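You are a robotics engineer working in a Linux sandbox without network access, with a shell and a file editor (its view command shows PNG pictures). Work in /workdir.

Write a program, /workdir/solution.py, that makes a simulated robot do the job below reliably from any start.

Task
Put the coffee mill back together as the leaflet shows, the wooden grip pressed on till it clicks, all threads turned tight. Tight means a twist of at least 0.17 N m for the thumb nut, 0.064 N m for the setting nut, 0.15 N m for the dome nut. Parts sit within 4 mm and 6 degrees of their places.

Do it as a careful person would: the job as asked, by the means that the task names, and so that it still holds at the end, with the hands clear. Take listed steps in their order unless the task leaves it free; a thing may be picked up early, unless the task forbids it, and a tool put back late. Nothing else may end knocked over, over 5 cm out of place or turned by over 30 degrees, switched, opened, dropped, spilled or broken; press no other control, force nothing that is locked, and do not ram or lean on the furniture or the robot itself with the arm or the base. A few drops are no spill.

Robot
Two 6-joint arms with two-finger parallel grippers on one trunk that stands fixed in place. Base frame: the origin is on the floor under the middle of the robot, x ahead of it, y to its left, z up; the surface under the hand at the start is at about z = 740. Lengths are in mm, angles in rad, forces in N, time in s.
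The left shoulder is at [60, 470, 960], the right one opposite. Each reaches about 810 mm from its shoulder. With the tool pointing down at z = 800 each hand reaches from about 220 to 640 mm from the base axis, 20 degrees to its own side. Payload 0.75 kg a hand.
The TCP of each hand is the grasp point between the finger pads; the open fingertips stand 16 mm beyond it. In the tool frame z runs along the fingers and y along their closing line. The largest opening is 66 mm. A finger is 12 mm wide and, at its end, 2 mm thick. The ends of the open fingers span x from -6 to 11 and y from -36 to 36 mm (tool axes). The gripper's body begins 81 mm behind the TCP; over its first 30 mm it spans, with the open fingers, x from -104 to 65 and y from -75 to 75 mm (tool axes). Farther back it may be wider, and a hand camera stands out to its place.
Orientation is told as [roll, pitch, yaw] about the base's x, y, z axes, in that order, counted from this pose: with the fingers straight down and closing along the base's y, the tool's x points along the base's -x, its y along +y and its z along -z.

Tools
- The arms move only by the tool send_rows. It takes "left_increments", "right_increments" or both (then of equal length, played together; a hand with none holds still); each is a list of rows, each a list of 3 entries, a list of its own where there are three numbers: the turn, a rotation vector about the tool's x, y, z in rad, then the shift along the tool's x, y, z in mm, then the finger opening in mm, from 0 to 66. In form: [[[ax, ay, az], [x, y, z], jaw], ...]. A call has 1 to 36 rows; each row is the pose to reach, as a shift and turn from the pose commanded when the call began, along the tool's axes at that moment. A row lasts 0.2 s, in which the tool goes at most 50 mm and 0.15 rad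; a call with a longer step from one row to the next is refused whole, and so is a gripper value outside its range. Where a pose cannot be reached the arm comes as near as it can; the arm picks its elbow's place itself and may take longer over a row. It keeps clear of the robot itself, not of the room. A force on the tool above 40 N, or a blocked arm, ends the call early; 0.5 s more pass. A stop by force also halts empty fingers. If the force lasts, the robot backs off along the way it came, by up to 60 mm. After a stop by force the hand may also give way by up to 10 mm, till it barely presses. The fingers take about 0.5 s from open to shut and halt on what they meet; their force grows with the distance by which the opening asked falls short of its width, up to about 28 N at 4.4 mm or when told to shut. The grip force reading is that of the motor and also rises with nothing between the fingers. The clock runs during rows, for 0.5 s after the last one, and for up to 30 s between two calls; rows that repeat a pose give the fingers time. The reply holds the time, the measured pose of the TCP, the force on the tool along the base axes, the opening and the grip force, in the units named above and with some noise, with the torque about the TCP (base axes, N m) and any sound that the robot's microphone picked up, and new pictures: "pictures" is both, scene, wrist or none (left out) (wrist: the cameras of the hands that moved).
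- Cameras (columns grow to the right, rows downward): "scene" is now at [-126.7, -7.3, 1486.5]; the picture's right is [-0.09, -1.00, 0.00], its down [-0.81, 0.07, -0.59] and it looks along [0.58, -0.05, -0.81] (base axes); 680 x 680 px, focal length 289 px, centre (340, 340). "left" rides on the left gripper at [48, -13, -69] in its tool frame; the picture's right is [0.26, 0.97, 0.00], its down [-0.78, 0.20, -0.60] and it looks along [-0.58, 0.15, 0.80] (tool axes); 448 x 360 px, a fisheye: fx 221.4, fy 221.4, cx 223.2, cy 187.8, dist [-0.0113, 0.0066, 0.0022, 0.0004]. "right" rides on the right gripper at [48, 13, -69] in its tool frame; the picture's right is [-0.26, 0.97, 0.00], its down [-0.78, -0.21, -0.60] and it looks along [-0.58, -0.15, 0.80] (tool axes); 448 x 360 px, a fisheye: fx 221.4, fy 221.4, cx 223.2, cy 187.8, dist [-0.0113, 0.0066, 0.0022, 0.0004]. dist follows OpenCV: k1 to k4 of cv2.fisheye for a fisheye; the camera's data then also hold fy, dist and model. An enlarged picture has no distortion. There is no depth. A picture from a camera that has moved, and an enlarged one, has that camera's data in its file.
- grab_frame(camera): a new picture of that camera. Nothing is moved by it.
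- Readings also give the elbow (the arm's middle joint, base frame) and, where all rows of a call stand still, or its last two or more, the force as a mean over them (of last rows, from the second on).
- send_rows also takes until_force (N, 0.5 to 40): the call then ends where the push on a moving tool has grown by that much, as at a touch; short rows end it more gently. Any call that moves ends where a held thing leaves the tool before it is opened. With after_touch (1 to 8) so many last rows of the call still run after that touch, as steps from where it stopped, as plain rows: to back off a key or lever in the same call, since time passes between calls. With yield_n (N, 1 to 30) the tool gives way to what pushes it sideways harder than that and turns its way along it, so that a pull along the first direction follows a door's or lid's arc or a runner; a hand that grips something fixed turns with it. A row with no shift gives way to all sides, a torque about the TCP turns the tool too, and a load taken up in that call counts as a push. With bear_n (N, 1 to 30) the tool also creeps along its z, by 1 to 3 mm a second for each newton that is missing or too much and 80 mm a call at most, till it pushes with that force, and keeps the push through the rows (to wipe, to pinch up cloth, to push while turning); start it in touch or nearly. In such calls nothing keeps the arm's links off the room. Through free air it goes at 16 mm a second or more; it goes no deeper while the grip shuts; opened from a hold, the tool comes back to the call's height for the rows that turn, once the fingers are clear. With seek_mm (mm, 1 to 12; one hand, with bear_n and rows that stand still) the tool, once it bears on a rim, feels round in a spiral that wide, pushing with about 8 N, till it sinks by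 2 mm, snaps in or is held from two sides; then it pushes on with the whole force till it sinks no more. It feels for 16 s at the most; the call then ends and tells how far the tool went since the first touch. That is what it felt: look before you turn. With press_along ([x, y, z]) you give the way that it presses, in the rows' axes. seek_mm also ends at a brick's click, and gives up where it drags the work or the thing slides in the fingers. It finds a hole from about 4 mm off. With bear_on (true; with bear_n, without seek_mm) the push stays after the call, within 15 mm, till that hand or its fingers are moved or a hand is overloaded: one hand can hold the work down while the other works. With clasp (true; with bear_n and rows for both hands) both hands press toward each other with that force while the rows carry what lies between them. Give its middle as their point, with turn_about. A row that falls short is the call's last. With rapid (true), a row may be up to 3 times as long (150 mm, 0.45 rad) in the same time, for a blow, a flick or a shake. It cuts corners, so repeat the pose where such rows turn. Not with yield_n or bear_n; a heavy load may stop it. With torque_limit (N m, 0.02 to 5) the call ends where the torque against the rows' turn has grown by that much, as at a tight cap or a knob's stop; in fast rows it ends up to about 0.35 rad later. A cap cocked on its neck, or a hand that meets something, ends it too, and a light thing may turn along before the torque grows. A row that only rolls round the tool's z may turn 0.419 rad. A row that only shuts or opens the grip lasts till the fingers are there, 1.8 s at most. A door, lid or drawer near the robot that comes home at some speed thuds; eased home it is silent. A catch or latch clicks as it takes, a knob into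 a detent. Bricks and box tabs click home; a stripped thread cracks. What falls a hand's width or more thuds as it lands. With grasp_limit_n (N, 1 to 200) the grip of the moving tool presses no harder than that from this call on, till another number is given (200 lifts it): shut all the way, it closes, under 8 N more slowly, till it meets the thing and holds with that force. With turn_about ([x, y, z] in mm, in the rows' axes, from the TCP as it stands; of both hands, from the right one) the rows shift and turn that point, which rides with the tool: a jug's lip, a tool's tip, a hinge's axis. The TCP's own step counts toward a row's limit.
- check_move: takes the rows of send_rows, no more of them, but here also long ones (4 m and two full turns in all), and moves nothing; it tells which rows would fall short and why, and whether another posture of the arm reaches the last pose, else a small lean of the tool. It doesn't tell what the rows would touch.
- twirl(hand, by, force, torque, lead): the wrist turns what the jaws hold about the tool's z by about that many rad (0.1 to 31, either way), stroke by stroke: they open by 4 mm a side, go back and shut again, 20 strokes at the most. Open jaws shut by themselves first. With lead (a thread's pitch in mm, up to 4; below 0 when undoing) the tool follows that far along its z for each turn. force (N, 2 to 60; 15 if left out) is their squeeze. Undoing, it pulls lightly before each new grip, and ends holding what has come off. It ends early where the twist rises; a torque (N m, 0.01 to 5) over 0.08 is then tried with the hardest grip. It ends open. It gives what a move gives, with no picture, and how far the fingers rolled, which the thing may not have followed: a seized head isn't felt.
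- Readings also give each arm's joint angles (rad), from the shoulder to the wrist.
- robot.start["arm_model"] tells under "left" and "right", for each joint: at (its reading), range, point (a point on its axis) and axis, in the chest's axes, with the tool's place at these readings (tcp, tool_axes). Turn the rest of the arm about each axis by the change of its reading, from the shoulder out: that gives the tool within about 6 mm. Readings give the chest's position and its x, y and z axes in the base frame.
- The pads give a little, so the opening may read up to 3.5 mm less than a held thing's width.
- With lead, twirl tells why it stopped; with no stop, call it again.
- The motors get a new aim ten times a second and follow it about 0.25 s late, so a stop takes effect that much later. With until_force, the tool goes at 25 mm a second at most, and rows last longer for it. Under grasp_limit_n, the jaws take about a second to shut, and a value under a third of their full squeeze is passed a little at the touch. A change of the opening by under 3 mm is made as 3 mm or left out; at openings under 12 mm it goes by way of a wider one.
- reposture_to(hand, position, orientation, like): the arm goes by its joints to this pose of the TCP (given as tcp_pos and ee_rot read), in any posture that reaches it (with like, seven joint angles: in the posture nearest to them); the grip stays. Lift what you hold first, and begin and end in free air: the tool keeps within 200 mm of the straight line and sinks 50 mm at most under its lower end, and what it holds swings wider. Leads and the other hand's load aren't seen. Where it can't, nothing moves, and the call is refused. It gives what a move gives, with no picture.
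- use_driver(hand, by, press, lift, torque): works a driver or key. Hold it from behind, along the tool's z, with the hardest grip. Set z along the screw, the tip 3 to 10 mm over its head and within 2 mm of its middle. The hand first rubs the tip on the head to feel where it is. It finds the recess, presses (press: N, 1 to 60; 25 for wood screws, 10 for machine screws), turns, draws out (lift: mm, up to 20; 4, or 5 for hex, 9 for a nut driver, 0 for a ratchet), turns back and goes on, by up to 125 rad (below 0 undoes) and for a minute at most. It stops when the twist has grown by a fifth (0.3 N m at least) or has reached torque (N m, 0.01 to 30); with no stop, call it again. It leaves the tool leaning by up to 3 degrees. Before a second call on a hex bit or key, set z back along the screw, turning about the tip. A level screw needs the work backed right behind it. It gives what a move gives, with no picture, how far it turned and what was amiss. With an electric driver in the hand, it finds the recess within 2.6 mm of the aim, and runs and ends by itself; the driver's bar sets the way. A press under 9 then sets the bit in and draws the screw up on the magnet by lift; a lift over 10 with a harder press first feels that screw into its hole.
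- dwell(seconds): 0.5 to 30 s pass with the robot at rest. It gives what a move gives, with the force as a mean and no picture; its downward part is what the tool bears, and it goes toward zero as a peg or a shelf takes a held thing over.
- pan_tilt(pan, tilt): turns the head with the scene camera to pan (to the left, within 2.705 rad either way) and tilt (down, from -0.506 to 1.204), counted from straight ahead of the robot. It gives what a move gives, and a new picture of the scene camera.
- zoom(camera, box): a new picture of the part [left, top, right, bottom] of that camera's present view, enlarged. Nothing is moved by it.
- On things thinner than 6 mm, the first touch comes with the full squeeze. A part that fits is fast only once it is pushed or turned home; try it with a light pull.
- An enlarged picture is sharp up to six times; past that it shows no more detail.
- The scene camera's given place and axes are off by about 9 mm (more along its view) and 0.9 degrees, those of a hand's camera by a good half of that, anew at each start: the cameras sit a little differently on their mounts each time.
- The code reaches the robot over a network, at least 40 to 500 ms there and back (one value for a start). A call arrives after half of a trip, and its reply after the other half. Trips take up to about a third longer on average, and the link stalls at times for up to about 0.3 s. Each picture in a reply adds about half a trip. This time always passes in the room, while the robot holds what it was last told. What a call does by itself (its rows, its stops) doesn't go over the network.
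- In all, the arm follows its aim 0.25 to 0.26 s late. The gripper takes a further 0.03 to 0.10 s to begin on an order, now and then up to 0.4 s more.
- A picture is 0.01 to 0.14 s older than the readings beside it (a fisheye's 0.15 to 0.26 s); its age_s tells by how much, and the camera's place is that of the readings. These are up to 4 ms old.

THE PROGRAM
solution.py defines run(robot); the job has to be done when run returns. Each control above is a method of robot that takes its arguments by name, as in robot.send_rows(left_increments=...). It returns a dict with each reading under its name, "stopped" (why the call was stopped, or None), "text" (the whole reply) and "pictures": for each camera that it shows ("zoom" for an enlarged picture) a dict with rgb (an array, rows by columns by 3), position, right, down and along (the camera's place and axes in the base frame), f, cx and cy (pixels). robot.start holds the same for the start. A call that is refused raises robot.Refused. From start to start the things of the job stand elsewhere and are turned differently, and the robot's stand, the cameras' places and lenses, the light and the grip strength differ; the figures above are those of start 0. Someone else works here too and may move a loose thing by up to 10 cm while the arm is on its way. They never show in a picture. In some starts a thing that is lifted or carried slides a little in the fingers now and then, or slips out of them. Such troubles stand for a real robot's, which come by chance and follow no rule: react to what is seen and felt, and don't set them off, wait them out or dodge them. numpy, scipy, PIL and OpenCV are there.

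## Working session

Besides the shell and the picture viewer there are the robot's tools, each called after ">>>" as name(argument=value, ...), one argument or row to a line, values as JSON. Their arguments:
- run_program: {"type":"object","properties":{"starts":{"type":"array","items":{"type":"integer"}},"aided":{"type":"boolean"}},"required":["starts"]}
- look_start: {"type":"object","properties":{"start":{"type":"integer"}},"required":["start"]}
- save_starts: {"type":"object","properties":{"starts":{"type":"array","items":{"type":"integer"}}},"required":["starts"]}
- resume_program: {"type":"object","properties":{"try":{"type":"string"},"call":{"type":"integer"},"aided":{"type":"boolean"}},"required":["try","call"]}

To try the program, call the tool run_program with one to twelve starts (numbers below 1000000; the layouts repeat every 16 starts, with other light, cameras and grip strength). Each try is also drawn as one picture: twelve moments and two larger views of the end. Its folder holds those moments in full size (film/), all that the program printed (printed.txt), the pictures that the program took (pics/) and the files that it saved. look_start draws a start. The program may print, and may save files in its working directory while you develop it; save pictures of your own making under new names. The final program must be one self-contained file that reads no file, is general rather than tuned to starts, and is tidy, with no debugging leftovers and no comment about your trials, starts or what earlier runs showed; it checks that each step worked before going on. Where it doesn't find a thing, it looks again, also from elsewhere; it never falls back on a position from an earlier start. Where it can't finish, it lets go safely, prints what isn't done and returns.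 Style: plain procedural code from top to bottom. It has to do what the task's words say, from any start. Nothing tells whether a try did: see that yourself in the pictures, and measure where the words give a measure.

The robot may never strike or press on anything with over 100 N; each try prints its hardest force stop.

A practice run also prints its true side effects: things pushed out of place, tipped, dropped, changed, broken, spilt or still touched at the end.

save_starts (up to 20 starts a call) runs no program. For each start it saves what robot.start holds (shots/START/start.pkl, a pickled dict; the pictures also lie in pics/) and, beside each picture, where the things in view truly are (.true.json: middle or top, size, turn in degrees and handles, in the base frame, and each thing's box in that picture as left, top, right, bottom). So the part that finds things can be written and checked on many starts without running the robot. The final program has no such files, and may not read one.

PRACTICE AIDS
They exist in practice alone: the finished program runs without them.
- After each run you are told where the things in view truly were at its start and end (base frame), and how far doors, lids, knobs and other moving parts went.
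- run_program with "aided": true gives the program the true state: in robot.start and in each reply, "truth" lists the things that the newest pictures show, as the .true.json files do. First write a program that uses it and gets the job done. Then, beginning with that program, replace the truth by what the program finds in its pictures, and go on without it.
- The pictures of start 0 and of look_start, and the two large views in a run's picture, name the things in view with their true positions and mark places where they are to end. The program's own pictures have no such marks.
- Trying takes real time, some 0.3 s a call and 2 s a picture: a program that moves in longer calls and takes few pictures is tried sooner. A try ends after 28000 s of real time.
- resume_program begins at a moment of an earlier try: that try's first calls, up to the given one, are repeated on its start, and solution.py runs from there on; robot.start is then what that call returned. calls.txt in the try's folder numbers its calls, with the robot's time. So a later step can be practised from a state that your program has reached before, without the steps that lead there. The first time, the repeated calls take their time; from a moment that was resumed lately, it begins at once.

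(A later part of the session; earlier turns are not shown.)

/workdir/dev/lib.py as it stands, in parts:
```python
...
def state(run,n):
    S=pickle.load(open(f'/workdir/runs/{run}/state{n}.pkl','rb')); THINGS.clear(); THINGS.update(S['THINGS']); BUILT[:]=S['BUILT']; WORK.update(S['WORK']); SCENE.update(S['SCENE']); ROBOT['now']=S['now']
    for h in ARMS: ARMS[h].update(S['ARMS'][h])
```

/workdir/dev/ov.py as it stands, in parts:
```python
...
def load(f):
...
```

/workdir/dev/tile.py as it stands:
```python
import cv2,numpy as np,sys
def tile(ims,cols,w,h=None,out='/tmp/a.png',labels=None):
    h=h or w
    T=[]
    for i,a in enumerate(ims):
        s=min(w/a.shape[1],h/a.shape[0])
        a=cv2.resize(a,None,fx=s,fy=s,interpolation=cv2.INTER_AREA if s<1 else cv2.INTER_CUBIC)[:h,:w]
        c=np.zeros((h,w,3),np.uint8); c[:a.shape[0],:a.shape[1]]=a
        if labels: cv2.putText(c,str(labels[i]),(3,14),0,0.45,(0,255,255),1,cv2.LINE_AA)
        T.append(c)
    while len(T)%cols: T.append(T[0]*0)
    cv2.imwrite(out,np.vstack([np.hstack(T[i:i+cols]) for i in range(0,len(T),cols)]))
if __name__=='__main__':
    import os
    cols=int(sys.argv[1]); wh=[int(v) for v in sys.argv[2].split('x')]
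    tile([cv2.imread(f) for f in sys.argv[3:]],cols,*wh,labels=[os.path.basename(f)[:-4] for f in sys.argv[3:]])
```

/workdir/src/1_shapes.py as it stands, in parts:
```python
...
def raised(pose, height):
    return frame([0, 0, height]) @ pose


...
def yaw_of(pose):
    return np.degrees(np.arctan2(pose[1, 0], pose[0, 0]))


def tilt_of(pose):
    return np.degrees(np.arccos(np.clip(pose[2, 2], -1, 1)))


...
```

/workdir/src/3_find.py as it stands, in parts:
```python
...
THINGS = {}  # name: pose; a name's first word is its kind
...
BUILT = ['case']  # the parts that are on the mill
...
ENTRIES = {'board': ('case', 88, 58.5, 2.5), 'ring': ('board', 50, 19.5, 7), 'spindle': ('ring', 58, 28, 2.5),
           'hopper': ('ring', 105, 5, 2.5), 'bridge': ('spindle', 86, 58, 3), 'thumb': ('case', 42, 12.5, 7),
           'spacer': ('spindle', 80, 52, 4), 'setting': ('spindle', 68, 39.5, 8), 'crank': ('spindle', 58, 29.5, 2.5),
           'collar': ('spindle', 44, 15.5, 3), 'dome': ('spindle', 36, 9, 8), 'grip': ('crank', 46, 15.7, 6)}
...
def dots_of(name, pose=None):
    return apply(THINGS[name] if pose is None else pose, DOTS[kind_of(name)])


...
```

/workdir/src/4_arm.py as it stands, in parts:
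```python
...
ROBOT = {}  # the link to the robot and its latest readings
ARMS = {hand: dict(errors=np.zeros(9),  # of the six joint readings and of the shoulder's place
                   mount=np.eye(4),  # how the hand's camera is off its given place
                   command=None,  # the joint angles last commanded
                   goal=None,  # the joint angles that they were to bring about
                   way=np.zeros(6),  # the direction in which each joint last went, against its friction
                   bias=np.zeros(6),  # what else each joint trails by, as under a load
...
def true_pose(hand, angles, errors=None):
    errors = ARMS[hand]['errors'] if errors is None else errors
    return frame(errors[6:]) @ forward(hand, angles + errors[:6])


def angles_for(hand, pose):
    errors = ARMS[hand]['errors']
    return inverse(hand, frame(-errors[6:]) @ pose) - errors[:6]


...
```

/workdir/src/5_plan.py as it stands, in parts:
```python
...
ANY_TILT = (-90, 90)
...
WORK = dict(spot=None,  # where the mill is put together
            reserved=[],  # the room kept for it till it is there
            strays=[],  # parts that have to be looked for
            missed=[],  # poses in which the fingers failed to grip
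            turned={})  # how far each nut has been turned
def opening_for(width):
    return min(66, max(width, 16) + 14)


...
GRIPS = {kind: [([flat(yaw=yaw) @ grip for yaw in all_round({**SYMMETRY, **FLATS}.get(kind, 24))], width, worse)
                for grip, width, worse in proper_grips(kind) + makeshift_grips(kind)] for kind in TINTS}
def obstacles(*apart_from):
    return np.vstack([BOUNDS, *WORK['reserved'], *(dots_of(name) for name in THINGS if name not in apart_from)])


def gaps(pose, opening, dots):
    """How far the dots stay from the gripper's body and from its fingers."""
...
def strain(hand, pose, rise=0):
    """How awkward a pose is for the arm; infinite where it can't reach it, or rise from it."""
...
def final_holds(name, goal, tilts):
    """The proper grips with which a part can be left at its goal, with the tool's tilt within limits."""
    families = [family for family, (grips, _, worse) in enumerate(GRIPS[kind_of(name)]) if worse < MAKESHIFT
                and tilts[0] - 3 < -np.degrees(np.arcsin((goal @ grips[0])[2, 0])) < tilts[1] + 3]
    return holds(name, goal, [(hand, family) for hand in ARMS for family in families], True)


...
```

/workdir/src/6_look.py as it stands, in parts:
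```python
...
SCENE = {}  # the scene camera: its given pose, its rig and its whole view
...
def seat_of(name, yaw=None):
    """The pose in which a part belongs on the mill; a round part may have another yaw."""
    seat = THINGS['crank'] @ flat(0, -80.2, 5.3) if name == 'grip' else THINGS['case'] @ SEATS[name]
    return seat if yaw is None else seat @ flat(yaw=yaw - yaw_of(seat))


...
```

```bash
cd /workdir && sed -n '/step 8/,$p' runs/057_start60/log.txt | cut -c1-210 | grep -vE "spindle \[|case \[|^ +[xyzF] " | head -75
```

```text
[413 760s] ======== step 8 bridge cpu 28
[413 760s] put_aside bridge
[415 790s] locate right True 0.94/172 moved [-0.3  0.3  0.6] bridge [ 491.6 -160.9  750. ] y-5 ERR[ 1.6 -0.9 -0.1] dy-0.1 t0.0/0
[424 802s] glide True -1.2 at0 [-1.8 -1.7  1.3] end [-2.6 -2.  -1.4  1. ]
[428 807s] take right bridge [ 491.5 -158.9  760.4] az85/t0 miss [-0.   0.3  2.5  0.2 -0.1 -0. ] w 17.6
[430 810s] load 0.96/193 [-0.4 -0.3 -2.6 -0.3  0.7  0. ] bridge [ 490.8 -160.9  789.9] y-5 ERR[ 1.8 -0.9 -0.2] dy-0.1 t0.7/0
[438 827s] glide True 1 at0 [-1.  -1.1 -0.7] end [ 0.3  0.6 -1.1  6.7]
[438 827s] let_go [441.8 -39.3 755.6] az-30/t1 w 17.6
[442 833s] locate right True 0.97/172 moved [-0.6  0.3  0.3] bridge [441.1 -38.  740.3] y-120 ERR[ 2.1 -0.   0.2] dy0.0 t0.0/0
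[442 833s] put_aside bridge
[444 852s] locate right True 0.97/169 moved [-0.1  0.2  0.4] bridge [440.9 -37.9 740.7] y-120 ERR[1.9 0.1 0.6] dy0.1 t0.0/0
[449 861s] glide True -1.2 at0 [-2.4 -3.3 -0.3] end [-2.4 -3.3 -0.3  1.9]
[453 866s] take right bridge [442.3 -37.6 757.7] az-30/t12 miss [-0.8  0.9 -1.8 -0.6  0.2  0.1] w 17.6
[455 869s] load 0.93/173 [ 0.4 -0.5 -0.4  0.4 -0.  -0.2] bridge [439.8 -38.7 772. ] y-120 ERR[ 1.8 -0.7  0.9] dy0.0 t0.4/0
[466 887s] glide False 1 
[466 887s] let_go [440.8 -38.2 757.4] az30/t12 w 17.6
[470 893s] locate right True 0.97/171 moved [-0.4  0.3  0.5] bridge [440.2 -38.4 740.5] y-60 ERR[ 1.2 -0.4  0.4] dy0.0 t0.0/0
[470 893s] put_aside bridge
[472 904s] locate right True 0.97/172 moved [ 0.3  0.2 -0.5] bridge [440.5 -38.3 740.1] y-60 ERR[ 1.5 -0.3 -0. ] dy-0.0 t0.0/0
[478 913s] glide True -1.2 at0 [-1.9 -2.3 -0.5] end [-1.9 -2.3 -0.5  2.3]
[482 918s] take right bridge [442.6 -36.4 755.9] az30/t0 miss [-0.8  0.6 -2.8 -0.1 -0.   0. ] w 17.6
[484 921s] load 0.95/177 [ 0.5 -0.1 -1.1  0.3 -0.1 -0. ] bridge [439.9 -39.  778.7] y-60 ERR[ 1.9 -1.   0.6] dy0.0 t0.4/0
[494 938s] glide True 1 at0 [-0.2 -0.6 -0.7] end [-0.1 -0.5 -1.  10.1]
[494 938s] let_go [442.1 -41.1 755.5] az-30/t-0 w 17.6
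[498 944s] locate right True 0.97/172 moved [-0.5 -0.1  0.3] bridge [439.7 -39.7 740.3] y-120 ERR[ 1.7 -0.7  0.2] dy-0.1 t0.0/0
[498 944s] put_aside bridge
[500 961s] locate right True 0.97/168 moved [-0.3  0.2  0.1] bridge [439.4 -39.4 740.4] y-120 ERR[ 1.4 -0.4  0.3] dy-0.1 t0.0/0
[509 974s] glide True -1.2 at0 [0.7 0.7 1. ] end [0.7 0.7 1.  1.3]
[511 976s] take right bridge [441.4 -40.6 756.3] az-30/t-0 miss [-0.3  0.  -2.9  0.2  0.  -0.3] w 17.6
[513 979s] load 0.90/192 [ 0.2 -0.4 -0.3  0.  -0.3 -0. ] bridge [440.6 -38.8 779.3] y-120 ERR[ 1.6 -0.8  0.2] dy0.3 t0.5/0
[522 995s] glide False 1 
[522 995s] let_go [441.2 -38.6 755.8] az30/t-1 w 17.6
[526 1001s] locate right True 0.97/170 moved [1.  0.5 0.3] bridge [440.4 -39.5 740.3] y-60 ERR[ 1.4 -0.5  0.2] dy0.1 t0.0/0
[526 1001s] put_aside bridge
[528 1012s] locate right True 0.97/169 moved [ 0.  -0.   0.1] bridge [440.4 -39.5 740.4] y-60 ERR[ 1.4 -0.5  0.3] dy0.2 t0.0/0
[535 1022s] glide True -1.2 at0 [-1.7 -2.3 -0.8] end [-1.7 -2.3 -0.8  3.1]
[537 1025s] take right bridge [443.2 -38.9 755.9] az30/t-0 miss [-0.8 -0.8 -2.4  0.   0.4  0.3] w 17.6
[539 1028s] load 0.94/178 [ 0.2 -0.1 -1.1  0.1 -0.3 -0.1] bridge [441.6 -40.4 778.2] y-60 ERR[ 1.6 -1.4  0.1] dy0.0 t0.1/0
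[551 1047s] glide False 1 
[551 1047s] let_go [442.5 -40.2 755.7] az-30/t-0 w 17.6
[555 1053s] locate right True 0.97/168 moved [ 0.  -0.5  0.3] bridge [440.2 -39.4 740.3] y-120 ERR[ 1.2 -0.4  0.2] dy-0.1 t0.0/0
[555 1053s] put_aside bridge
[557 1070s] locate right True 0.98/229 moved [-0.   0.2  0.1] bridge [440.2 -39.2 740.4] y-120 ERR[ 1.2 -0.2  0.3] dy-0.0 t0.0/0
[566 1082s] glide True -1.2 at0 [-0.7 -2.2  0.2] end [-0.7 -2.2  0.2  0.8]
[569 1086s] take right bridge [441.4 -39.7 756. ] az-30/t-1 miss [ 0.7  0.2 -2.6 -0.3  0.5  0. ] w 17.6
[571 1089s] load 0.92/192 [-0.3 -0.5 -0.9  0.1 -0.5 -0.1] bridge [439.5 -38.7 779.6] y-120 ERR[ 1.5 -0.7  0.5] dy-0.0 t0.4/0
[582 1108s] glide False 1 
[582 1108s] let_go [441.5 -38.1 755.8] az30/t-1 w 17.6
[586 1114s] locate right True 0.97/172 moved [-0.1  0.2  0.2] bridge [441.3 -37.6 740.2] y-60 ERR[ 1.3 -0.6  0.1] dy0.3 t0.0/0
[586 1114s] put_aside bridge
[588 1125s] locate right True 0.97/171 moved [-0.3  0.4  0.4] bridge [441.1 -37.2 740.6] y-60 ERR[ 1.1 -0.2  0.5] dy0.4 t0.0/0
[594 1134s] glide True -1.2 at0 [-1.7 -2.7 -0.4] end [-1.7 -2.7 -0.4  1.3]
[598 1139s] take right bridge [441.6 -37.8 757.5] az30/t12 miss [ 0.1 -0.8 -1.9 -0.   0.3  0.2] w 17.6
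[599 1141s] NEWS send_rows ['stopped in row 9 (right hand): the held thing left the tool; the commanded pose is now the measured one']
[600 1142s] MISHAP stopped in row 9 (right hand): the held thing left the tool; the commanded pose is now the measured one
[608 1156s] mill [-5.7 -2.5  1.4  0.2  0.8 -2.1] cas 0.61/69 boa 0.90/347 tra 0.00/0 rin 0.95/123 spi 0.48/100 hop 0.94/362
[608 1156s]    . hopper [264.2  12.  836. ] y48 ERR[ 0.3 -1.   2.9] dy0.0 t0.4/0
[611 1156s] SEARCH 3 2 0.96 bridge [441.6 -39.1 740. ] y-59 ERR[ 1.6 -1.1 -0.1] dy-0.3 t0.0/0
[615 1175s] EXAMINE True bridge [442.6 -38.8 740.4] y-59 ERR[ 2.6 -0.8  0.3] dy-0.3 t0.0/0 | 0:180+124 0:124+179 0:124+179 0:179+124 83:69+-49
[615 1175s] ======== step 8 bridge cpu 132
[615 1175s] put_aside bridge
[617 1193s] locate right True 0.97/170 moved [-0.8  0.3  0.2] bridge [441.8 -38.5 740.6] y-59 ERR[ 1.8 -0.5  0.5] dy-0.2 t0.0/0
[624 1204s] glide True -1.2 at0 [-1.9 -2.6 -0.4] end [-1.9 -2.6 -0.4  2.8]
[628 1209s] take right bridge [442.7 -37.9 757.6] az31/t12 miss [-0.9  0.1 -1.8  0.2 -0.1  0.1] w 17.6
[630 1212s] load 0.95/162 [ 0.4  0.  -0.8 -0.1  0.4 -0.1] bridge [440.9 -39.5 777.7] y-59 ERR[ 0.9 -0.5  0.6] dy-0.1 t0.7/0
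[638 1226s] glide False 1 
[638 1226s] let_go [440.3 -40.9 758.8] az-30/t12 w 17.6
[642 1232s] locate right True 0.97/169 moved [-0.2 -0.1  0.6] bridge [439.9 -39.6 740.6] y-120 ERR[ 1.9 -0.6  0.5] dy0.1 t0.0/0
[642 1232s] put_aside bridge
[644 1250s] locate right True 0.97/168 moved [-0.2  0.1  0. ] bridge [439.7 -39.5 740.7] y-120 ERR[ 1.7 -0.5  0.6] dy0.1 t0.0/0
[652 1262s] glide True -1.2 at0 [-0.1 -0.6  1.1] end [-0.1 -0.6  1.1  1.8]
[656 1267s] take right bridge [441.  -39.4 757.8] az-30/t12 miss [-0.8  0.8 -2.  -0.5 -0.2  0. ] w 17.6
[658 1270s] load 0.93/179 [-0.  -0.8  0.3  0.1  0.3 -0.1] bridge [439.7 -39.4 775.3] y-119 ERR[ 1.7 -0.4  0.2] dy-0.2 t0.3/0
[668 1287s] glide False 1 
[668 1287s] let_go [440.4 -37.3 757.4] az30/t13 w 17.6
```

```bash
cd /workdir && cat dev/lib.py | head -30; grep -E "errors|mount|mill " runs/057_start60/log.txt | head -24 | cut -c1-200; cat > /tmp/t.py <<'E'
exec(open('/workdir/dev/lib.py').read())
S=pickle.load(open('/workdir/runs/057_start60/state8.pkl','rb'))
THINGS.update(S['THINGS']); BUILT[:]=S['BUILT']; WORK.update(S['WORK']); SCENE.update(S['SCENE']); ROBOT['now']=S['now']
for h in ARMS: ARMS[h].update(S['ARMS'][h])
print(WORK['spot'][:3,3], yaw_of(WORK['spot']), THINGS['case'][:3,3], yaw_of(THINGS['case']))
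for n in BUILT: print(n, (inv(THINGS['case'])@THINGS[n])[:3,3], tilt_of(THINGS[n]))
goal=raised(seat_of('bridge'),ENTRIES['bridge'][3])
P=final_holds('bridge',goal,ANY_TILT); print({k:round(v[0]) for k,v in P.items()})
name='bridge'; dots=obstacles(name); own=dots_of(name,goal)
for hand in ARMS:
  for fam,(grips,width,worse) in enumerate(GRIPS['bridge'][:12]):
    for g in grips:
        there=goal@g; op=opening_for(width)
        print(hand,fam,round(strain(hand,there,94),1),angles_for(hand,there).round(2),np.min([gaps(raised(there, up), op - 6, dots) for up in (0, 30)], 0).round(1), np.min([gaps(raised(there, up), op, own) for up in (0, 8)], 0).round(1)) if fam<4 else 0
E
python3 /tmp/t.py
```

```text
import glob,pickle,time,sys
for _f in sorted(glob.glob('/workdir/src/[0-8]*.py')): exec(compile(open(_f).read(),_f,'exec'))
np.set_printoptions(precision=2,suppress=True,linewidth=200)
NAMES={'mill case':'case','grounds tray':'tray','top board':'board','burr ring':'ring','burr spindle':'spindle','red hopper':'hopper','iron bridge':'bridge','white spacer':'spacer','mill crank':'crank','brass collar':'collar','thumb nut':'thumb','setting nut':'setting','dome nut':'dome','wooden grip':'grip'}
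def from_truth(truth):
    B={}
    for t in truth:
        if t['name'] not in NAMES: continue
        k=NAMES[t['name']]; T=flat(*t['centre'][:2],t['foot_top_z'][0],t['yaw']+90)
        if k=='crank': T=T@flat(0,39,0)
        B[k+' 2' if k in B else k]=T
    return B
def drawn(view,pieces,scale=1,gamma=.7):
    im=cv2.resize((255*(view['rgb'][:,:,::-1]/255.)**gamma).astype('uint8'),None,fx=scale,fy=scale,interpolation=cv2.INTER_CUBIC)
    for i,(P,_) in enumerate(outline(view,pieces,4)):
        for u in (pixel(view,P)+.5)*scale-.5: im[int(round(u[1])),int(round(u[0]))]=[(0,255,0),(255,255,0),(255,0,255),(0,255,255)][i%4]
    return im
def state(run,n):
    S=pickle.load(open(f'/workdir/runs/{run}/state{n}.pkl','rb')); THINGS.clear(); THINGS.update(S['THINGS']); BUILT[:]=S['BUILT']; WORK.update(S['WORK']); SCENE.update(S['SCENE']); ROBOT['now']=S['now']
    for h in ARMS: ARMS[h].update(S['ARMS'][h])
[19 34s] mount left [-3.8 -0.2  3.4 -0.2  0.  -0.1] 0.54
[42 80s] mount right [-7.9 -4.7  2.7 -0.3  0.1 -0.1] 0.70
[54 112s] errors left [-0.9  0.  -0.3  3.  -0.9 -0.3] [-2.4 -3.8  0.2] rms [1.  0.9 0.5 1.7 1.8 1.4] 6
[54 112s] errors right [ 0.9  0.4 -0.6 -3.9  1.3  1.2] [ 2.4  3.8 -1.2] rms [0.3 0.4 0.4 2.6 2.3 0.7] 6
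[123 252s] mill [-0.6 -6.6  3.5 -0.2  0.3  0.5] cas 0.83/212
[124 252s] mill [ 0.  -0.4 -0.4 -0.4 -0.1 -0.1] cas 0.70/368
[188 348s] mill [ 1.   0.1 -1.7  0.5 -0.2 -1.7] cas 0.75/99 boa 0.44/135
[190 351s] mill [-0.4 -1.8 -0.5  0.1  0.1  3.4] cas 0.74/60 boa 0.45/114
[192 353s] mill [-0.1  3.   1.2 -0.2 -0.2 -2. ] cas 0.81/89 boa 0.86/130
[213 400s] mill [-2.3  8.  -3.7  0.4  0.1  1.3] cas 0.75/152 boa 0.91/70
[217 410s] mill [-0.1  9.8 -0.1 -0.3 -0.1  3. ] cas 0.65/207 boa 0.90/86
[221 415s] mill [-0.   0.8  0.4  0.4  0.1 -0.6] cas 0.83/138 boa 0.89/122
[225 424s] mill [ 0.2 -0.5 -0.2 -0.3 -0.1  0.4] cas 0.63/213 boa 0.90/88
[232 442s] mill [ 1.3 -2.1  1.3  0.2 -0.   0.7] cas 0.71/350 boa 0.92/153 tra 0.78/303
[249 477s] mill [ 1.9  2.1 -0.2 -0.2 -0.2  0.2] cas 0.64/472 boa 0.94/149 tra 0.70/137
[279 557s] mill [ 1.1 -0.4  0.8 -0.2 -0.1 -0.9] cas 0.52/56 boa 0.80/122 tra 0.00/0
[304 591s] mill [-0.7  0.2  0.2 -0.3  0.1  0.7] cas 0.72/93 boa 0.93/130 tra 0.00/0 rin 0.96/201
[319 619s] mill [ 0.4 -1.9 -0.6 -0.4  0.5 -0.1] cas 0.59/49 boa 0.85/116 tra 0.00/0 rin 0.90/202
[350 660s] mill [ 0.2  2.3 -0.2  1.4 -0.4 -0.6] cas 0.62/37 boa 0.85/184 tra 0.00/0 rin 0.95/171 spi 0.73/95
[368 693s] mill [ 2.6  2.1  0.7  0.1 -0.6  0.2] cas 0.73/28 boa 0.89/114 tra 0.00/0 rin 0.94/219 spi 0.82/104
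[390 727s] mill [ 1.3  0.5  0.2 -0.4 -0.1  0.6] cas 0.67/28 boa 0.49/112 tra 0.00/0 rin 0.95/216 spi 0.79/106
[413 760s] mill [-2.1  1.   0.6 -0.6  0.6 -1.2] cas 0.50/83 boa 0.59/138 tra 0.00/0 rin 0.95/142 spi 0.71/86 hop 0.92/308
[608 1156s] mill [-5.7 -2.5  1.4  0.2  0.8 -2.1] cas 0.61/69 boa 0.90/347 tra 0.00/0 rin 0.95/123 spi 0.48/100 hop 0.94/362
[869 1671s] mill [ 1.  -0.2 -1.1  0.  -0.1  0.4] cas 0.61/66 boa 0.95/346 tra 0.00/0 rin 0.92/120 spi 0.48/101 hop 0.94/362
[262.   0. 740.] 90.0 [267.17  16.77 741.82] 93.44758832794557
case [0. 0. 0.] 0.6397106948028841
board [-3.    1.45 84.92] 0.6380894746513326
tray [-13.32  -0.     9.69] 0.6389606359954171
ring [-3.57  0.36 72.85] 0.6073418095136234
spindle [-3.04  1.03 69.91] 3.611081799746417
hopper [-3.86 -0.11 92.51] 0.6214388976372851
{}
left 0 6.3 [-1.13  0.75  1.17 -0.05  1.23  1.95] [25.  -1.4] [25.   6.9]
left 0 4.1 [-1.12  0.76  1.16 -0.05  1.24 -1.19] [25.  -1.4] [25.   6.9]
left 1 8.7 [-1.05  0.81  1.06 -0.24  1.37  2.08] [25.  -1.4] [25.   6.9]
left 1 5.8 [-1.2   0.71  1.24  0.17  1.14 -1.36] [25.  -1.4] [25.   6.9]
left 2 10.6 [-0.97  0.9   0.95 -0.41  1.52  2.16] [25.  -1.4] [25.   6.9]
left 2 8.9 [-1.29  0.7   1.31  0.42  1.1  -1.57] [25.  -1.4] [25.   6.9]
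left 3 12.1 [-0.92  1.    0.83 -0.56  1.67  2.2 ] [25.  -1.4] [25.   6.9]
left 3 11.8 [-1.36  0.71  1.36  0.65  1.11 -1.78] [25.  -1.4] [25.   6.9]
right 0 6.7 [ 1.16  0.87  0.95  0.06  1.31 -2.04] [25.  -1.4] [25.   6.9]
right 0 3.9 [1.16 0.87 0.94 0.06 1.31 1.1 ] [25.  -1.4] [25.   6.9]
right 1 24.9 [ 1.09  0.95  0.8   0.24  1.48 -2.13] [25.  -1.4] [25.   6.9]
right 1 5.2 [ 1.23  0.81  1.06 -0.15  1.18  1.24] [25.  -1.4] [25.   6.9]
right 2 inf [ 1.03  1.07  0.62  0.41  1.67 -2.17] [25.  -1.4] [25.   6.9]
right 2 8.2 [ 1.31  0.77  1.17 -0.39  1.1   1.43] [25.  -1.4] [25.   6.9]
right 3 inf [ 0.98  1.22  0.39  0.56  1.87 -2.15] [25.  -1.4] [25.   6.9]
right 3 11.1 [ 1.38  0.77  1.25 -0.62  1.07  1.63] [25.  -1.4] [25.   6.9]
```

```bash
cd /workdir && grep -H MISHAP runs/057*/log.txt | cut -c6-150; sed -n '/step 23/,/MISHAP/p' runs/057_start7/log.txt | cut -c1-230 | grep -vE "spindle \[|case \[|dome \[" | head -36
```

```text
057_start43/log.txt:[658 879s] MISHAP the fingers did not close on the thumb 2 nut as they should
057_start43/log.txt:[1022 1284s] MISHAP stopped in row 3 (left hand): the held thing left the tool; the commanded pose is now the measured one
057_start43/log.txt:[1755 2027s] MISHAP the setting does not sit in the fingers as it should
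057_start43/log.txt:[1789 2081s] MISHAP the setting does not sit in the fingers as it should
057_start43/log.txt:[1836 2166s] MISHAP the setting does not sit in the fingers as it should
057_start43/log.txt:[1871 2218s] MISHAP the setting does not sit in the fingers as it should
057_start43/log.txt:[1910 2274s] MISHAP the setting does not sit in the fingers as it should
057_start43/log.txt:[1948 2329s] MISHAP the setting does not sit in the fingers as it should
057_start49/log.txt:[148 252s] MISHAP the board does not sit in the fingers as it should
057_start49/log.txt:[2026 2792s] MISHAP the grip does not sit in its place
057_start49/log.txt:[2079 2964s] MISHAP the grip is nowhere to be seen
057_start49/log.txt:[2131 3134s] MISHAP the grip is nowhere to be seen
057_start49/log.txt:[2184 3304s] MISHAP the grip is nowhere to be seen
057_start50/log.txt:[454 626s] MISHAP stopped in row 9 (left hand): the held thing left the tool; the commanded pose is now the measured one
057_start50/log.txt:[724 971s] MISHAP the fingers did not close on the thumb 2 nut as they should
057_start50/log.txt:[2037 2481s] MISHAP the mill is not where it was
057_start50/log.txt:[2358 2887s] MISHAP the grip does not sit in its place
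057_start52/log.txt:[178 294s] MISHAP stopped in row 7 (left hand): the held thing left the tool; the commanded pose is now the measured one
057_start52/log.txt:[560 862s] MISHAP the mill is not where it was
057_start52/log.txt:[1390 1893s] MISHAP the thumb nut does not come tight
057_start58/log.txt:[209 354s] MISHAP the fingers did not close on the tray as they should
057_start58/log.txt:[1984 2921s] MISHAP the crank does not turn with the dome nut
057_start60/log.txt:[600 1142s] MISHAP stopped in row 9 (right hand): the held thing left the tool; the commanded pose is now the measured one
057_start60/log.txt:[861 1657s] MISHAP stopped in row 1 (right hand): the held thing left the tool; the commanded pose is now the measured one
057_start60/log.txt:[1035 1991s] MISHAP stopped in row 5 (right hand): the held thing left the tool; the commanded pose is now the measured one
057_start60/log.txt:[1296 2547s] MISHAP no hand can bring the bridge to its place
057_start60/log.txt:[1562 3098s] MISHAP no hand can bring the bridge to its place
057_start60/log.txt:[1753 3489s] MISHAP stopped in row 5 (right hand): the held thing left the tool; the commanded pose is now the measured one
057_start7/log.txt:[2703 4455s] MISHAP the grip does not go onto the crank
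[2368 3968s] ======== step 23 wooden grip cpu 54
[2372 3984s] mill [-1.3  1.7  3.1 -0.3  0.  -0. ] cas 0.62/8 boa 0.89/324 tra 0.00/0 rin 0.84/95 spi 0.00/0 hop 0.95/256 bri 0.79/93 thu 0.88/61 thu 0.92/86 spa 0.29/2 set 0.88/78 cra 0.68/182 col 0.67/13 dom 0.89/113
[2372 3984s]    . crank [257.9  19.9 896.3] y34 ERR[ 4.2  1.4 -2.6] dy4.7 t7.8/0
[2374 3992s] locate right True 0.76/102 moved [-1.6  0.5 -0.5] grip [ 707.3 -334.3  739.5] y-0 ERR[ 3.3  1.7 -1. ] dy0.0 t0.0/0
[2384 4008s] glide True -1.2 at0 [-0.3  0.2  1.3] end [-0.7  0.5 -2.   1.9]
[2388 4013s] take right grip [ 704.3 -333.8  776.8] az1/t36 miss [ 0.1  0.4  1.6 -0.2 -0.9 -0.5] w 26.3
[2389 4016s] vantage [-9. -9.  0.] [294.5 -59.2 975.4] az-56/t27
[2391 4024s] load 0.70/169 [ 0.5 -0.6 -2.1 -3.4  0.7 -4.4] grip [293.6 -55.7 940.3] y-55 ERR[3.6 1.7 1.6] dy0.0 t8.8/9
[2392 4024s] mill [ 2.4  1.5 -2.1 -0.4 -0.2 -0.2] cas 0.00/0 boa 0.77/38 tra 0.00/0 rin 0.00/0 spi 0.00/0 hop 0.00/0 bri 0.00/0 thu 0.00/0 thu 0.00/0 spa 0.00/0 set 0.00/0 cra 0.56/154 col 0.00/0 dom 0.00/0
[2392 4024s]    . crank [260.7  20.9 893.5] y30 ERR[ 5.   1.2 -4.5] dy0.9 t7.5/0
[2404 4043s] glide False 4 
     x [0.4 0.7 0.5 0.3 0.5 1.2 1.4 1.8 1.8 2.  2.3] 
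     y [-1.4 -1.7 -1.5 -1.3 -1.5 -0.6 -0.4 -0.6 -0.5 -0.4 -0.5] 
     z [10.1  9.6  9.7  7.5  7.3  6.6  6.1  5.6  5.6  5.5  5.1] 
     F [ 3.9  5.2  6.2  4.4  4.1  6.4  9.2  9.6  8.2 10.1 13.9]
[2406 4047s] vantage [-9. -9.  0.] [296.6 -59.2 972.7] az-57/t29
[2408 4049s] load 0.80/157 [ 0.9  0.2 -0.8  0.5 -8.3  0. ] grip [295.1 -61.2 935.6] y-56 ERR[3.7 1.8 1.1] dy0.0 t3.8/3
[2409 4049s] mill [-0.1  0.2 -0.1  0.  -0.  -0. ] cas 0.00/0 boa 0.74/22 tra 0.00/0 rin 0.00/0 spi 0.00/0 hop 0.00/0 bri 0.00/0 thu 0.00/0 thu 0.00/0 spa 0.00/0 set 0.00/0 cra 0.58/137 col 0.00/0 dom 0.00/0
[2409 4049s]    . crank [260.7  21.  893.4] y31 ERR[2.3 5.4 2.4] dy0.4 t1.0/5
[2426 4073s] glide False 4 
     x [-0.3 -0.6 -0.4  0.  -0.  -0.4 -0.3 -0.5 -0.5 -0.4  0.2  0.8  1.   0.3] 
     y [-0.6 -0.8 -0.2  0.2  0.4 -0.7 -0.5 -0.5 -0.5 -0.2  0.2  0.2  0.5  1.6] 
     z [ 6.8  5.2  4.1  3.   2.4 -0.6 -1.7 -2.2 -2.3 -2.6 -2.7 -2.9 -3.1 -3.9] 
     F [2.3 0.4 1.  2.  1.1 2.4 0.7 1.4 2.  4.5 5.5 8.1 8.6 8.1]
[2428 4078s] vantage [ 0. -9.  0.] [303.7 -56.9 980.8] az-56/t27
[2430 4079s] load 0.79/154 [-0.2  0.2  0.4  0.3 -4.1  0.6] grip [302.7 -56.5 943.5] y-57 ERR[4.1 1.5 1. ] dy0.0 t3.3/3
[2431 4079s] mill [ 0.3 -0.1  0.1  0.   0.   0. ] cas 0.00/0 boa 0.77/39 tra 0.00/0 rin 0.00/0 spi 0.00/0 hop 0.00/0 bri 0.00/0 thu 0.00/0 thu 0.00/0 spa 0.00/0 set 0.00/0 cra 0.65/155 col 0.00/0 dom 0.00/0
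[2431 4079s]    . crank [261.6  19.7 894.2] y32 ERR[3.  4.3 1.9] dy0.4 t2.8/6
[2448 4103s] glide False 4 
     x [-2.1 -2.2 -2.4 -1.8 -1.  -0.5 -0.3 -0.5 -0.3  0.3  0.3  0.3  0.4  0. ] 
     y [ 0.3 -0.6 -0.7  0.1  0.7  1.3  1.1  0.7  0.8  0.7  0.6  0.6  0.5  0.4] 
     z [ 7.4  4.9  2.9  2.6  1.7  0.9 -0.6 -2.  -2.3 -2.5 -2.6 -2.6 -2.8 -3. ] 
     F [ 0.6 -0.8 -0.7  0.3 -0.9  1.3  0.2  2.5  5.6  8.1  7.9  8.5 12.2 11.5]
[2450 4108s] vantage [ 9. -9.  0.] [316.2 -59.1 979.3] az-56/t21
[2452 4110s] load 0.78/155 [ 0.3 -0.7 -0.7  0.  -0.3  0.2] grip [313.3 -57.8 941.8] y-56 ERR[3.9 1.8 1.2] dy-0.0 t2.4/3
[2453 4110s] mill [-0.1  0.1 -0.  -0.  -0.  -0.3] cas 0.00/0 boa 0.81/49 tra 0.00/0 rin 0.00/0 spi 0.00/0 hop 0.00/0 bri 0.00/0 thu 0.00/0 thu 0.00/0 spa 0.00/0 set 0.00/0 cra 0.65/148 col 0.00/0 dom 0.00/0
```

```bash
cd /workdir && grep -B7 -A1 "^\[1022 .*MISHAP" runs/057_start43/log.txt | cut -c1-200; echo; grep -B12 -A1 "^\[560 .*MISHAP" runs/057_start52/log.txt | cut -c1-200; echo; grep -B9 -A3 "^\[2037 .*MISHAP" runs/057_start50/log.txt | cut -c1-200; echo;  grep -B3 -A1 "^\[148 .*MISHAP" runs/057_start49/log.txt | cut -c1-200; echo; sed -n '/step 21/,/MISHAP/p' runs/057_start58/log.txt | grep -E "turn|grip_nut|====|crank \[" | cut -c1-140
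```

```text
[1013 1274s] twist 0.260 [0.4, 0.29, 0.24, 0.25]
[1014 1275s] turn False q6 -2.28 [-0.4 -0.2 -0.2] Mz 0.37 Fz 7.9 w 22.6
[1017 1279s] twist 0.217 [0.37, 0.21, 0.24, 0.2]
[1018 1280s] turn False q6 -2.21 [-0.8 -0.6 -0.3] Mz 0.22 Fz 10.7 w 22.8
[1019 1281s] turn False q6 -2.14 [-0.9 -0.5 -0.1] Mz 0.06 Fz 8.2 w 22.4
[1020 1282s] turn False q6 -1.93 [-8.7 -0.9  0.2] Mz 0.05 Fz 14.0 w 10.3
[1021 1284s] NEWS send_rows ['stopped in row 3 (left hand): the held thing left the tool; the commanded pose is now the measured one']
[1022 1284s] MISHAP stopped in row 3 (left hand): the held thing left the tool; the commanded pose is now the measured one
[1030 1297s] mill [-3.2  5.8  3.1 -0.3  0.7 -1.4] cas 0.66/24 boa 0.92/400 tra 0.00/0 rin 0.87/92 spi 0.88/54 hop 0.94/272 bri 0.75/164 thu 0.93/77 thu 0.94/82

[524 813s]    . spindle [264.7   5.9 810.9] y47 ERR[1.1 3.1 0.4] dy0.0 t1.0/1
[524 813s]    . thumb [314.7   6.9 876.5] y178 ERR[0.7 1.9 1. ] dy0.3 t0.1/0
[528 818s] grip_nut h=4.52 miss [-0.2  1.5 -3.7 -1.   1.2  1.5] w 22.1
[530 824s] turn False q6 2.59 [ 0.8  0.7 -1.4] Mz 0.07 Fz 5.8 w 22.1
[534 829s] mill [-0.4  0.7 -0.2 -0.  -0.   0.3] cas 0.58/7 boa 0.80/66 tra 0.00/0 rin 0.90/121 spi 0.40/35 hop 0.92/127 bri 0.94/139 thu 0.97/159
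[534 829s]    . case [264.1   6.9 740.7] y93 ERR[-0.   2.6  0.8] dy0.9 t0.2/0
[534 829s]    . spindle [263.4   7.  810.7] y48 ERR[0.8 5.4 0.2] dy0.0 t0.8/0
[534 829s]    . thumb [313.9   7.9 875.5] y-91 ERR[-0.1  1.9  1. ] dy0.4 t0.2/0
[548 844s] glide True -0.7 at0 [ 0.4 -0.7 -0.6] end [ 0.4 -0.7 -0.6  1.2]
[553 848s] grip_nut h=3.76 miss [ 0.4  1.4 -5.8 -0.4 -0.3 -0.2] w 22.1
[555 855s] NEWS send_rows ['stopped in row 12 (left hand): the torque grew by the amount asked; the commanded pose is now the measured one']
[556 856s] turn True q6 2.52 [ 0.3  0.5 -0.9] Mz -0.03 Fz -0.4 w 22.1
[560 862s] MISHAP the mill is not where it was
[560 862s] mill [0. 0. 0. 0. 0. 0.] 0.19230769230769232

[2015 2450s]    . dome [245.5  37.4 921.8] y78 ERR[0.5 5.4 2.5] dy4.3 t0.4/0
[2020 2455s] grip_nut h=4.18 miss [ 0.5  2.7 -0.2  0.9 -0.9  0. ] w 22.6
[2022 2461s] turn False q6 2.59 [-2.8 -1.2 -0.8] Mz 0.03 Fz 5.2 w 22.3
[2026 2466s] mill [-2.   3.   0.2  0.1  0.   2. ] cas 0.19/11 boa 0.22/64 tra 0.00/0 rin 0.54/113 spi 0.00/0 hop 0.78/230 bri 0.08/94 thu 0.00/0 thu 0.15/94 spa 0.00/0 set 0.59/86 cra 0.50/25 col 0.48
[2026 2466s]    . case [247.2  41.1 742.4] y78 ERR[4.  7.5 2.4] dy-7.2 t0.3/0
[2026 2466s]    . spindle [247.1  41.4 812.4] y30 ERR[4.  7.7 1.9] dy-0.0 t0.3/0
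[2026 2466s]    . dome [243.9  40.  921. ] y165 ERR[0.9 6.1 2.6] dy0.9 t0.3/0
[2031 2471s] grip_nut h=3.07 miss [ 1.3  0.2  0.3  1.4 -1.4 -0.6] w 22.3
[2033 2476s] turn False q6 2.59 [-2.9 -2.8 -1.3] Mz 0.1 Fz 8.7 w 22.3
[2037 2481s] MISHAP the mill is not where it was
[2037 2481s] mill [0. 0. 0. 0. 0. 0.] 0.3819444444444444
[2037 2481s]    . case [247.2  41.1 742.4] y78 ERR[4.  6.5 2.4] dy-7.2 t0.3/0
[2037 2481s]    . spindle [247.1  41.4 812.4] y30 ERR[4.  6.7 1.9] dy0.0 t0.3/0

[130 231s] locate left True 0.88/141 moved [0.8 1.  2.8] board [708.  137.4 752.6] y25 ERR[ 6.  -4.6  2.3] dy-0.5 t0.0/0
[142 245s] glide True -1.2 at0 [ 0.4 -1.2  1.3] end [-0.4 -0.6 -2.8  2. ]
[146 249s] take left board [672.  117.5 771.1] az-56/t45 miss [ 0.3  0.2  3.3 -0.1 -1.9 -0.8] w 40.0
[148 252s] MISHAP the board does not sit in the fingers as it should
[148 252s] load 0.34/167 [ 6.5 -0.2  9.  -0.  19.8 -4.5] board [706.6 135.1 784.9] y25 ERR[ 9.6 -8.8 -0.4] dy-10.0 t1.8/0

[1673 2473s] ======== step 21 running it down cpu 60
[1704 2516s] grip_nut h=6.40 miss [ 0.5  0.6 -1.3 -0.7 -0.7 -0.4] w 22.1
[1706 2521s] turn False q6 2.59 [-2.9 -0.3 -1. ] Mz 0.08 Fz 8.1 w 22.1
[1713 2531s] grip_nut h=5.15 miss [ 0.2  0.4 -0.9 -0.2 -1.2  0.4] w 22.4
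[1715 2536s] turn False q6 2.59 [-2.5 -2.  -0.8] Mz 0.1 Fz 7.6 w 22.1
[1723 2547s] grip_nut h=4.33 miss [-0.1  1.2 -0.7  0.2 -1.9 -0.5] w 22.1
[1725 2554s] turn False q6 2.59 [-3.1 -1.4 -1.3] Mz 0.13 Fz 3.5 w 22.1
[1745 2578s] grip_nut h=3.25 miss [-0.3  1.  -2.7 -0.4  0.   0.1] w 22.1
[1747 2584s] turn False q6 2.59 [-2.  -1.2 -0.8] Mz 0.09 Fz 3.6 w 22.1
[1764 2604s] grip_nut h=2.58 miss [ 0.3 -0.   0.  -0.4 -0.2  0. ] w 22.1
[1766 2610s] turn False q6 2.59 [-2.1 -0.6 -1.1] Mz 0.07 Fz 4.4 w 22.1
[1775 2622s] grip_nut h=1.69 miss [ 0.7  0.6  0.4  0.1 -0.6  0.5] w 22.1
[1777 2628s] turn False q6 2.59 [-2.6 -1.5 -1. ] Mz 0.09 Fz 9.2 w 22.1
[1780 2633s] ======== step 22 tightening the dome nut cpu 62
[1783 2646s]    . crank [257.3  31.1 895.4] y-176 ERR[ 0.1 -1.4  0.7] dy-0.7 t2.0/2
[1809 2678s] grip_nut h=0.62 miss [ 0.4  0.6  0.5 -0.6 -0.6 -0.4] w 22.1
[1811 2681s] turn False q6 0.56 [-3.  -2.9 -0.1] Mz 0.07 Fz 0.5 w 22.1
[1816 2693s]    . crank [256.5  29.5 894.8] y140 ERR[ 0.6 -1.   0.4] dy-0.7 t1.4/1
[1843 2726s] grip_nut h=0.24 miss [-0.  -0.7 -0.2 -0.8 -0.4 -0.1] w 22.1
[1845 2730s] turn False q6 -0.68 [-0.7 -0.1 -0. ] Mz 0.06 Fz 0.5 w 22.1
[1850 2740s]    . crank [255.9  31.4 894.1] y78 ERR[-2.7 -1.5 -0.1] dy0.1 t4.7/1
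[1877 2774s] grip_nut h=0.31 miss [-0.3  0.5  0.3 -0.3 -0.4 -0.3] w 22.1
[1879 2776s] turn False q6 -1.44 [-1.1 -0.5 -0.1] Mz 0.05 Fz -0.4 w 22.1
[1884 2787s]    . crank [257.5  31.1 893.9] y50 ERR[ 0.8 -1.  -0.1] dy-0.6 t0.9/1
[1913 2822s] grip_nut h=0.07 miss [-0.2  0.2 -1.  -1.2 -0.6 -0.1] w 22.1
[1915 2825s] turn False q6 -1.89 [-0.  -0.1  0. ] Mz 0.04 Fz 2.6 w 22.1
[1920 2836s]    . crank [256.9  31.5 895.3] y47 ERR[-0.5 -1.6  1.2] dy-0.3 t1.0/1
[1946 2868s] grip_nut h=-0.04 miss [-0.2 -0.4 -0.1 -0.9 -0.5 -0.1] w 22.1
[1948 2870s] turn False q6 -1.62 [-0.2 -0.1  0. ] Mz 0.06 Fz 0.5 w 22.1
[1953 2881s]    . crank [256.5  31.5 895.8] y45 ERR[-0.6 -1.4  1.7] dy0.2 t1.1/0
[1979 2913s] grip_nut h=-0.11 miss [ 0.7 -1.5  0.3 -1.3 -0.6 -0.5] w 22.1
[1981 2916s] turn False q6 -2.15 [-0.1  0.2 -0. ] Mz 0.06 Fz 2.7 w 22.1
[1984 2921s] MISHAP the crank does not turn with the dome nut
```

```bash
cd /workdir && cat > dev/cq.py <<'E'
"""cq.py RUN a b : commanded and measured joints, tool"""
exec(open('/workdir/dev/lib.py').read())
R,a,b=sys.argv[1],int(sys.argv[2]),int(sys.argv[3])
import os
state(R,max(int(os.path.basename(f)[5:-4]) for f in glob.glob(f'/workdir/runs/{R}/state*.pkl')))
np.set_printoptions(precision=1)
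for n,c,r in pickle.load(open(f'/workdir/runs/{R}/calls.pkl','rb')):
    if a<=n<=b:
        if 'q' in r:
            h=r['hand']; print(n,c[:6],r['t'],'tool',true_pose(h,r['q'])[:3,3],'cmd',true_pose(h,r['cmd'])[:3,3],'d',(1000*(r['cmd']-r['q'])).round().astype(int),f"q6 {r['q'][5]:.2f}",'F',r[h+'_force'],'Mz',r[h+'_moment'][2],'w',r[h+'_width'])
        else: print(n,c)
E
python3 dev/cq.py 057_start52 523 560; python3 dev/ov.py 057_start52:0534 057_start52:0560 057_start49:0148
```

```text
523 send_r 813.1 tool [317.3   8.3 893.5] cmd [319.6   4.  908.3] d [  1 -20 -14  -3   0 -12] q6 -2.10 F [-1.9, 2.3, -1.3] Mz -0.05 w 33.3
524 zoom
525 send_r 814.5 tool [317.5   8.2 893.7] cmd [319.6   4.  908.3] d [  0 -20 -13  -2   0 -11] q6 -2.13 F [1.4, -1.8, -0.5] Mz -0.05 w 33.3
526 send_r 815.4 tool [315.4   6.5 892.6] cmd [316.9   3.1 908.4] d [  0 -22 -14  -2   6  -5] q6 -2.14 F [1.4, -2.9, -0.1] Mz -0.01 w 33.3
527 send_r 816.6 tool [314.5   7.6 891.4] cmd [316.3   3.8 908.3] d [  0 -20 -21  -1  12  -4] q6 -2.14 F [3.1, -4.5, -0.4] Mz 0.01 w 33.3
528 send_r 817.9 tool [314.4   8.4 891.3] cmd [316.3   3.8 908.3] d [  0 -21 -20  -3   7  -3] q6 -2.14 F [-0.3, 0.4, 0.6] Mz -0.02 w 22.1
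529 send_r 819.2 tool [314.7   8.4 891. ] cmd [315.    9.1 891.3] d [ 0  0  0  4  3 -2] q6 -2.14 F [0.6, -2.1, 10.4] Mz -0.01 w 22.1
530 send_r 823.5 tool [315.5   9.1 889.7] cmd [315.    9.1 891.3] d [-1 -2 -2  0  5 11] q6 2.59 F [0.9, -2.0, 5.8] Mz 0.07 w 22.1
531 send_r 824.9 tool [315.4   9.  889.8] cmd [317.3   5.5 904.2] d [  0 -22  -9  -1  -1  -5] q6 2.59 F [2.7, -4.7, 1.2] Mz -0.06 w 22.1
532 send_r 826.2 tool [315.6   8.6 889.7] cmd [317.3   5.5 904.2] d [  0 -21 -12  -1   5  -1] q6 2.59 F [2.8, -3.7, 0.0] Mz -0.06 w 33.3
533 send_r 829.3 tool [314.7  10.  888.4] cmd [317.3   5.5 904.2] d [  0 -21 -16   0   2 -14] q6 -2.11 F [1.4, -1.3, -0.3] Mz -0.09 w 33.3
534 zoom
535 send_r 831.5 tool [314.7   7.8 901.8] cmd [315.8   4.7 915.6] d [  0 -18 -15  -2   7   0] q6 -2.15 F [-0.1, -0.7, 0.2] Mz -0.02 w 33.3
536 send_r 832.4 tool [314.8   7.5 901.8] cmd [312.8   3.1 914.4] d [ -7 -17 -11  -1   5  -6] q6 -2.15 F [1.2, -1.5, 0.1] Mz -0.06 w 33.3
537 send_r 833.3 tool [314.8   7.1 901. ] cmd [312.8   3.4 913.2] d [ -6 -18  -9  -2   5  -5] q6 -2.15 F [2.0, -3.7, 0.2] Mz -0.06 w 33.3
538 send_r 834.4 tool [314.7   7.4 900.4] cmd [313.1   3.9 912. ] d [ -5 -18  -8  -2   3  -4] q6 -2.15 F [0.0, 0.5, 0.0] Mz 0.0 w 33.3
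539 send_r 835.3 tool [314.3   7.9 900.4] cmd [312.8   3.9 910.8] d [ -5 -18  -3  -2  -5  -4] q6 -2.15 F [-0.1, 0.1, 0.6] Mz -0.05 w 33.3
540 send_r 836.2 tool [314.4   7.6 900.3] cmd [313.    4.2 909.6] d [ -5 -17   0  -1  -6  -3] q6 -2.15 F [1.1, -2.0, 0.4] Mz -0.06 w 33.3
541 send_r 837.1 tool [314.4   7.5 899.1] cmd [313.4   4.7 908.4] d [ -4 -19   2  -1  -7  -1] q6 -2.15 F [0.4, -2.8, 2.1] Mz -0.05 w 33.3
542 send_r 838.0 tool [313.4   9.  895.4] cmd [313.6   5.1 907.2] d [ -3 -17  -9  -1  -1   0] q6 -2.15 F [1.5, -3.5, -0.3] Mz -0.01 w 33.3
543 send_r 838.9 tool [313.5   8.7 895.3] cmd [314.2   5.1 906. ] d [ -1 -16  -7  -2  -3   2] q6 -2.15 F [0.5, -1.6, 1.1] Mz 0.02 w 33.3
544 send_r 839.9 tool [313.8   8.5 895.3] cmd [314.5   5.  904.8] d [ -2 -15  -5  -1  -5   2] q6 -2.15 F [-0.8, 0.2, 0.3] Mz 0.01 w 33.3
545 send_r 840.8 tool [313.9   8.4 895.3] cmd [314.1   4.6 903.6] d [ -2 -13  -6  -2  -6   1] q6 -2.15 F [0.0, 1.6, 0.9] Mz -0.01 w 33.3
546 send_r 841.7 tool [313.9   8.3 895.2] cmd [313.8   4.3 902.4] d [ -3 -11  -4  -2  -9   1] q6 -2.15 F [-2.2, 2.6, 0.0] Mz -0.03 w 33.3
547 send_r 842.7 tool [314.    7.3 895.1] cmd [314.1   4.3 901.2] d [-3 -9 -4  0 -5  1] q6 -2.15 F [-1.8, 2.1, 1.6] Mz 0.01 w 33.3
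548 send_r 843.6 tool [314.2   7.3 893.4] cmd [315.8   5.7 900. ] d [  2 -14   2  -2 -10   6] q6 -2.15 F [-1.1, 2.4, 1.2] Mz 0.01 w 33.3
549 send_r 844.5 tool [314.6   6.7 893.3] cmd [315.8   5.7 900. ] d [  2 -13   0  -2  -4   8] q6 -2.15 F [0.8, -1.2, 1.1] Mz 0.02 w 33.3
550 send_r 845.4 tool [313.2   9.  888.6] cmd [315.2   6.9 900. ] d [  2 -14 -13  -2   8   6] q6 -2.15 F [1.3, -2.8, 0.2] Mz 0.05 w 33.3
551 send_r 846.3 tool [313.    9.3 888.2] cmd [315.7   5.8 900. ] d [  2 -14 -15  -2   3   3] q6 -2.15 F [0.2, -0.5, 0.2] Mz 0.0 w 33.3
552 send_r 847.2 tool [313.1   9.2 888.2] cmd [316.4   4.4 900.1] d [  2 -13 -16  -3  -3   3] q6 -2.15 F [-1.6, 2.2, 0.2] Mz 0.0 w 33.3
553 send_r 848.5 tool [314.3   9.3 888.2] cmd [316.4   4.4 900.1] d [  0 -14 -15  -2  -1   0] q6 -2.14 F [-1.9, 2.9, 0.4] Mz 0.04 w 22.1
554 send_r 849.9 tool [314.4   9.3 888.1] cmd [314.7   9.9 888.2] d [ 0 -1  1  4  0  0] q6 -2.14 F [-0.1, -1.0, 7.7] Mz 0.0 w 22.1
555 send_rows
556 repost 856.0 tool [314.7   9.7 887.2] cmd [316.5   6.2 901.6] d [  0 -22 -10  -1   0   2] q6 2.52 F [0.5, 0.2, -0.4] Mz -0.03 w 22.1
557 send_r 857.3 tool [314.7   9.7 887.2] cmd [316.5   6.1 901.6] d [  0 -22 -10  -1   1   0] q6 2.52 F [1.9, -1.8, -0.6] Mz 0.03 w 22.1
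558 send_r 858.6 tool [314.7   9.7 887.2] cmd [316.5   6.1 901.6] d [  0 -22 -10  -1   1   0] q6 2.52 F [1.4, -1.6, 0.1] Mz 0.02 w 33.0
559 send_r 861.8 tool [305.9   5.7 887.1] cmd [316.5   6.1 901.6] d [ 15 -22 -11   7  -3 -19] q6 -2.18 F [-1.2, -2.4, 0.8] Mz -0.11 w 32.5
560 zoom
(448, 448, 3) 3
```

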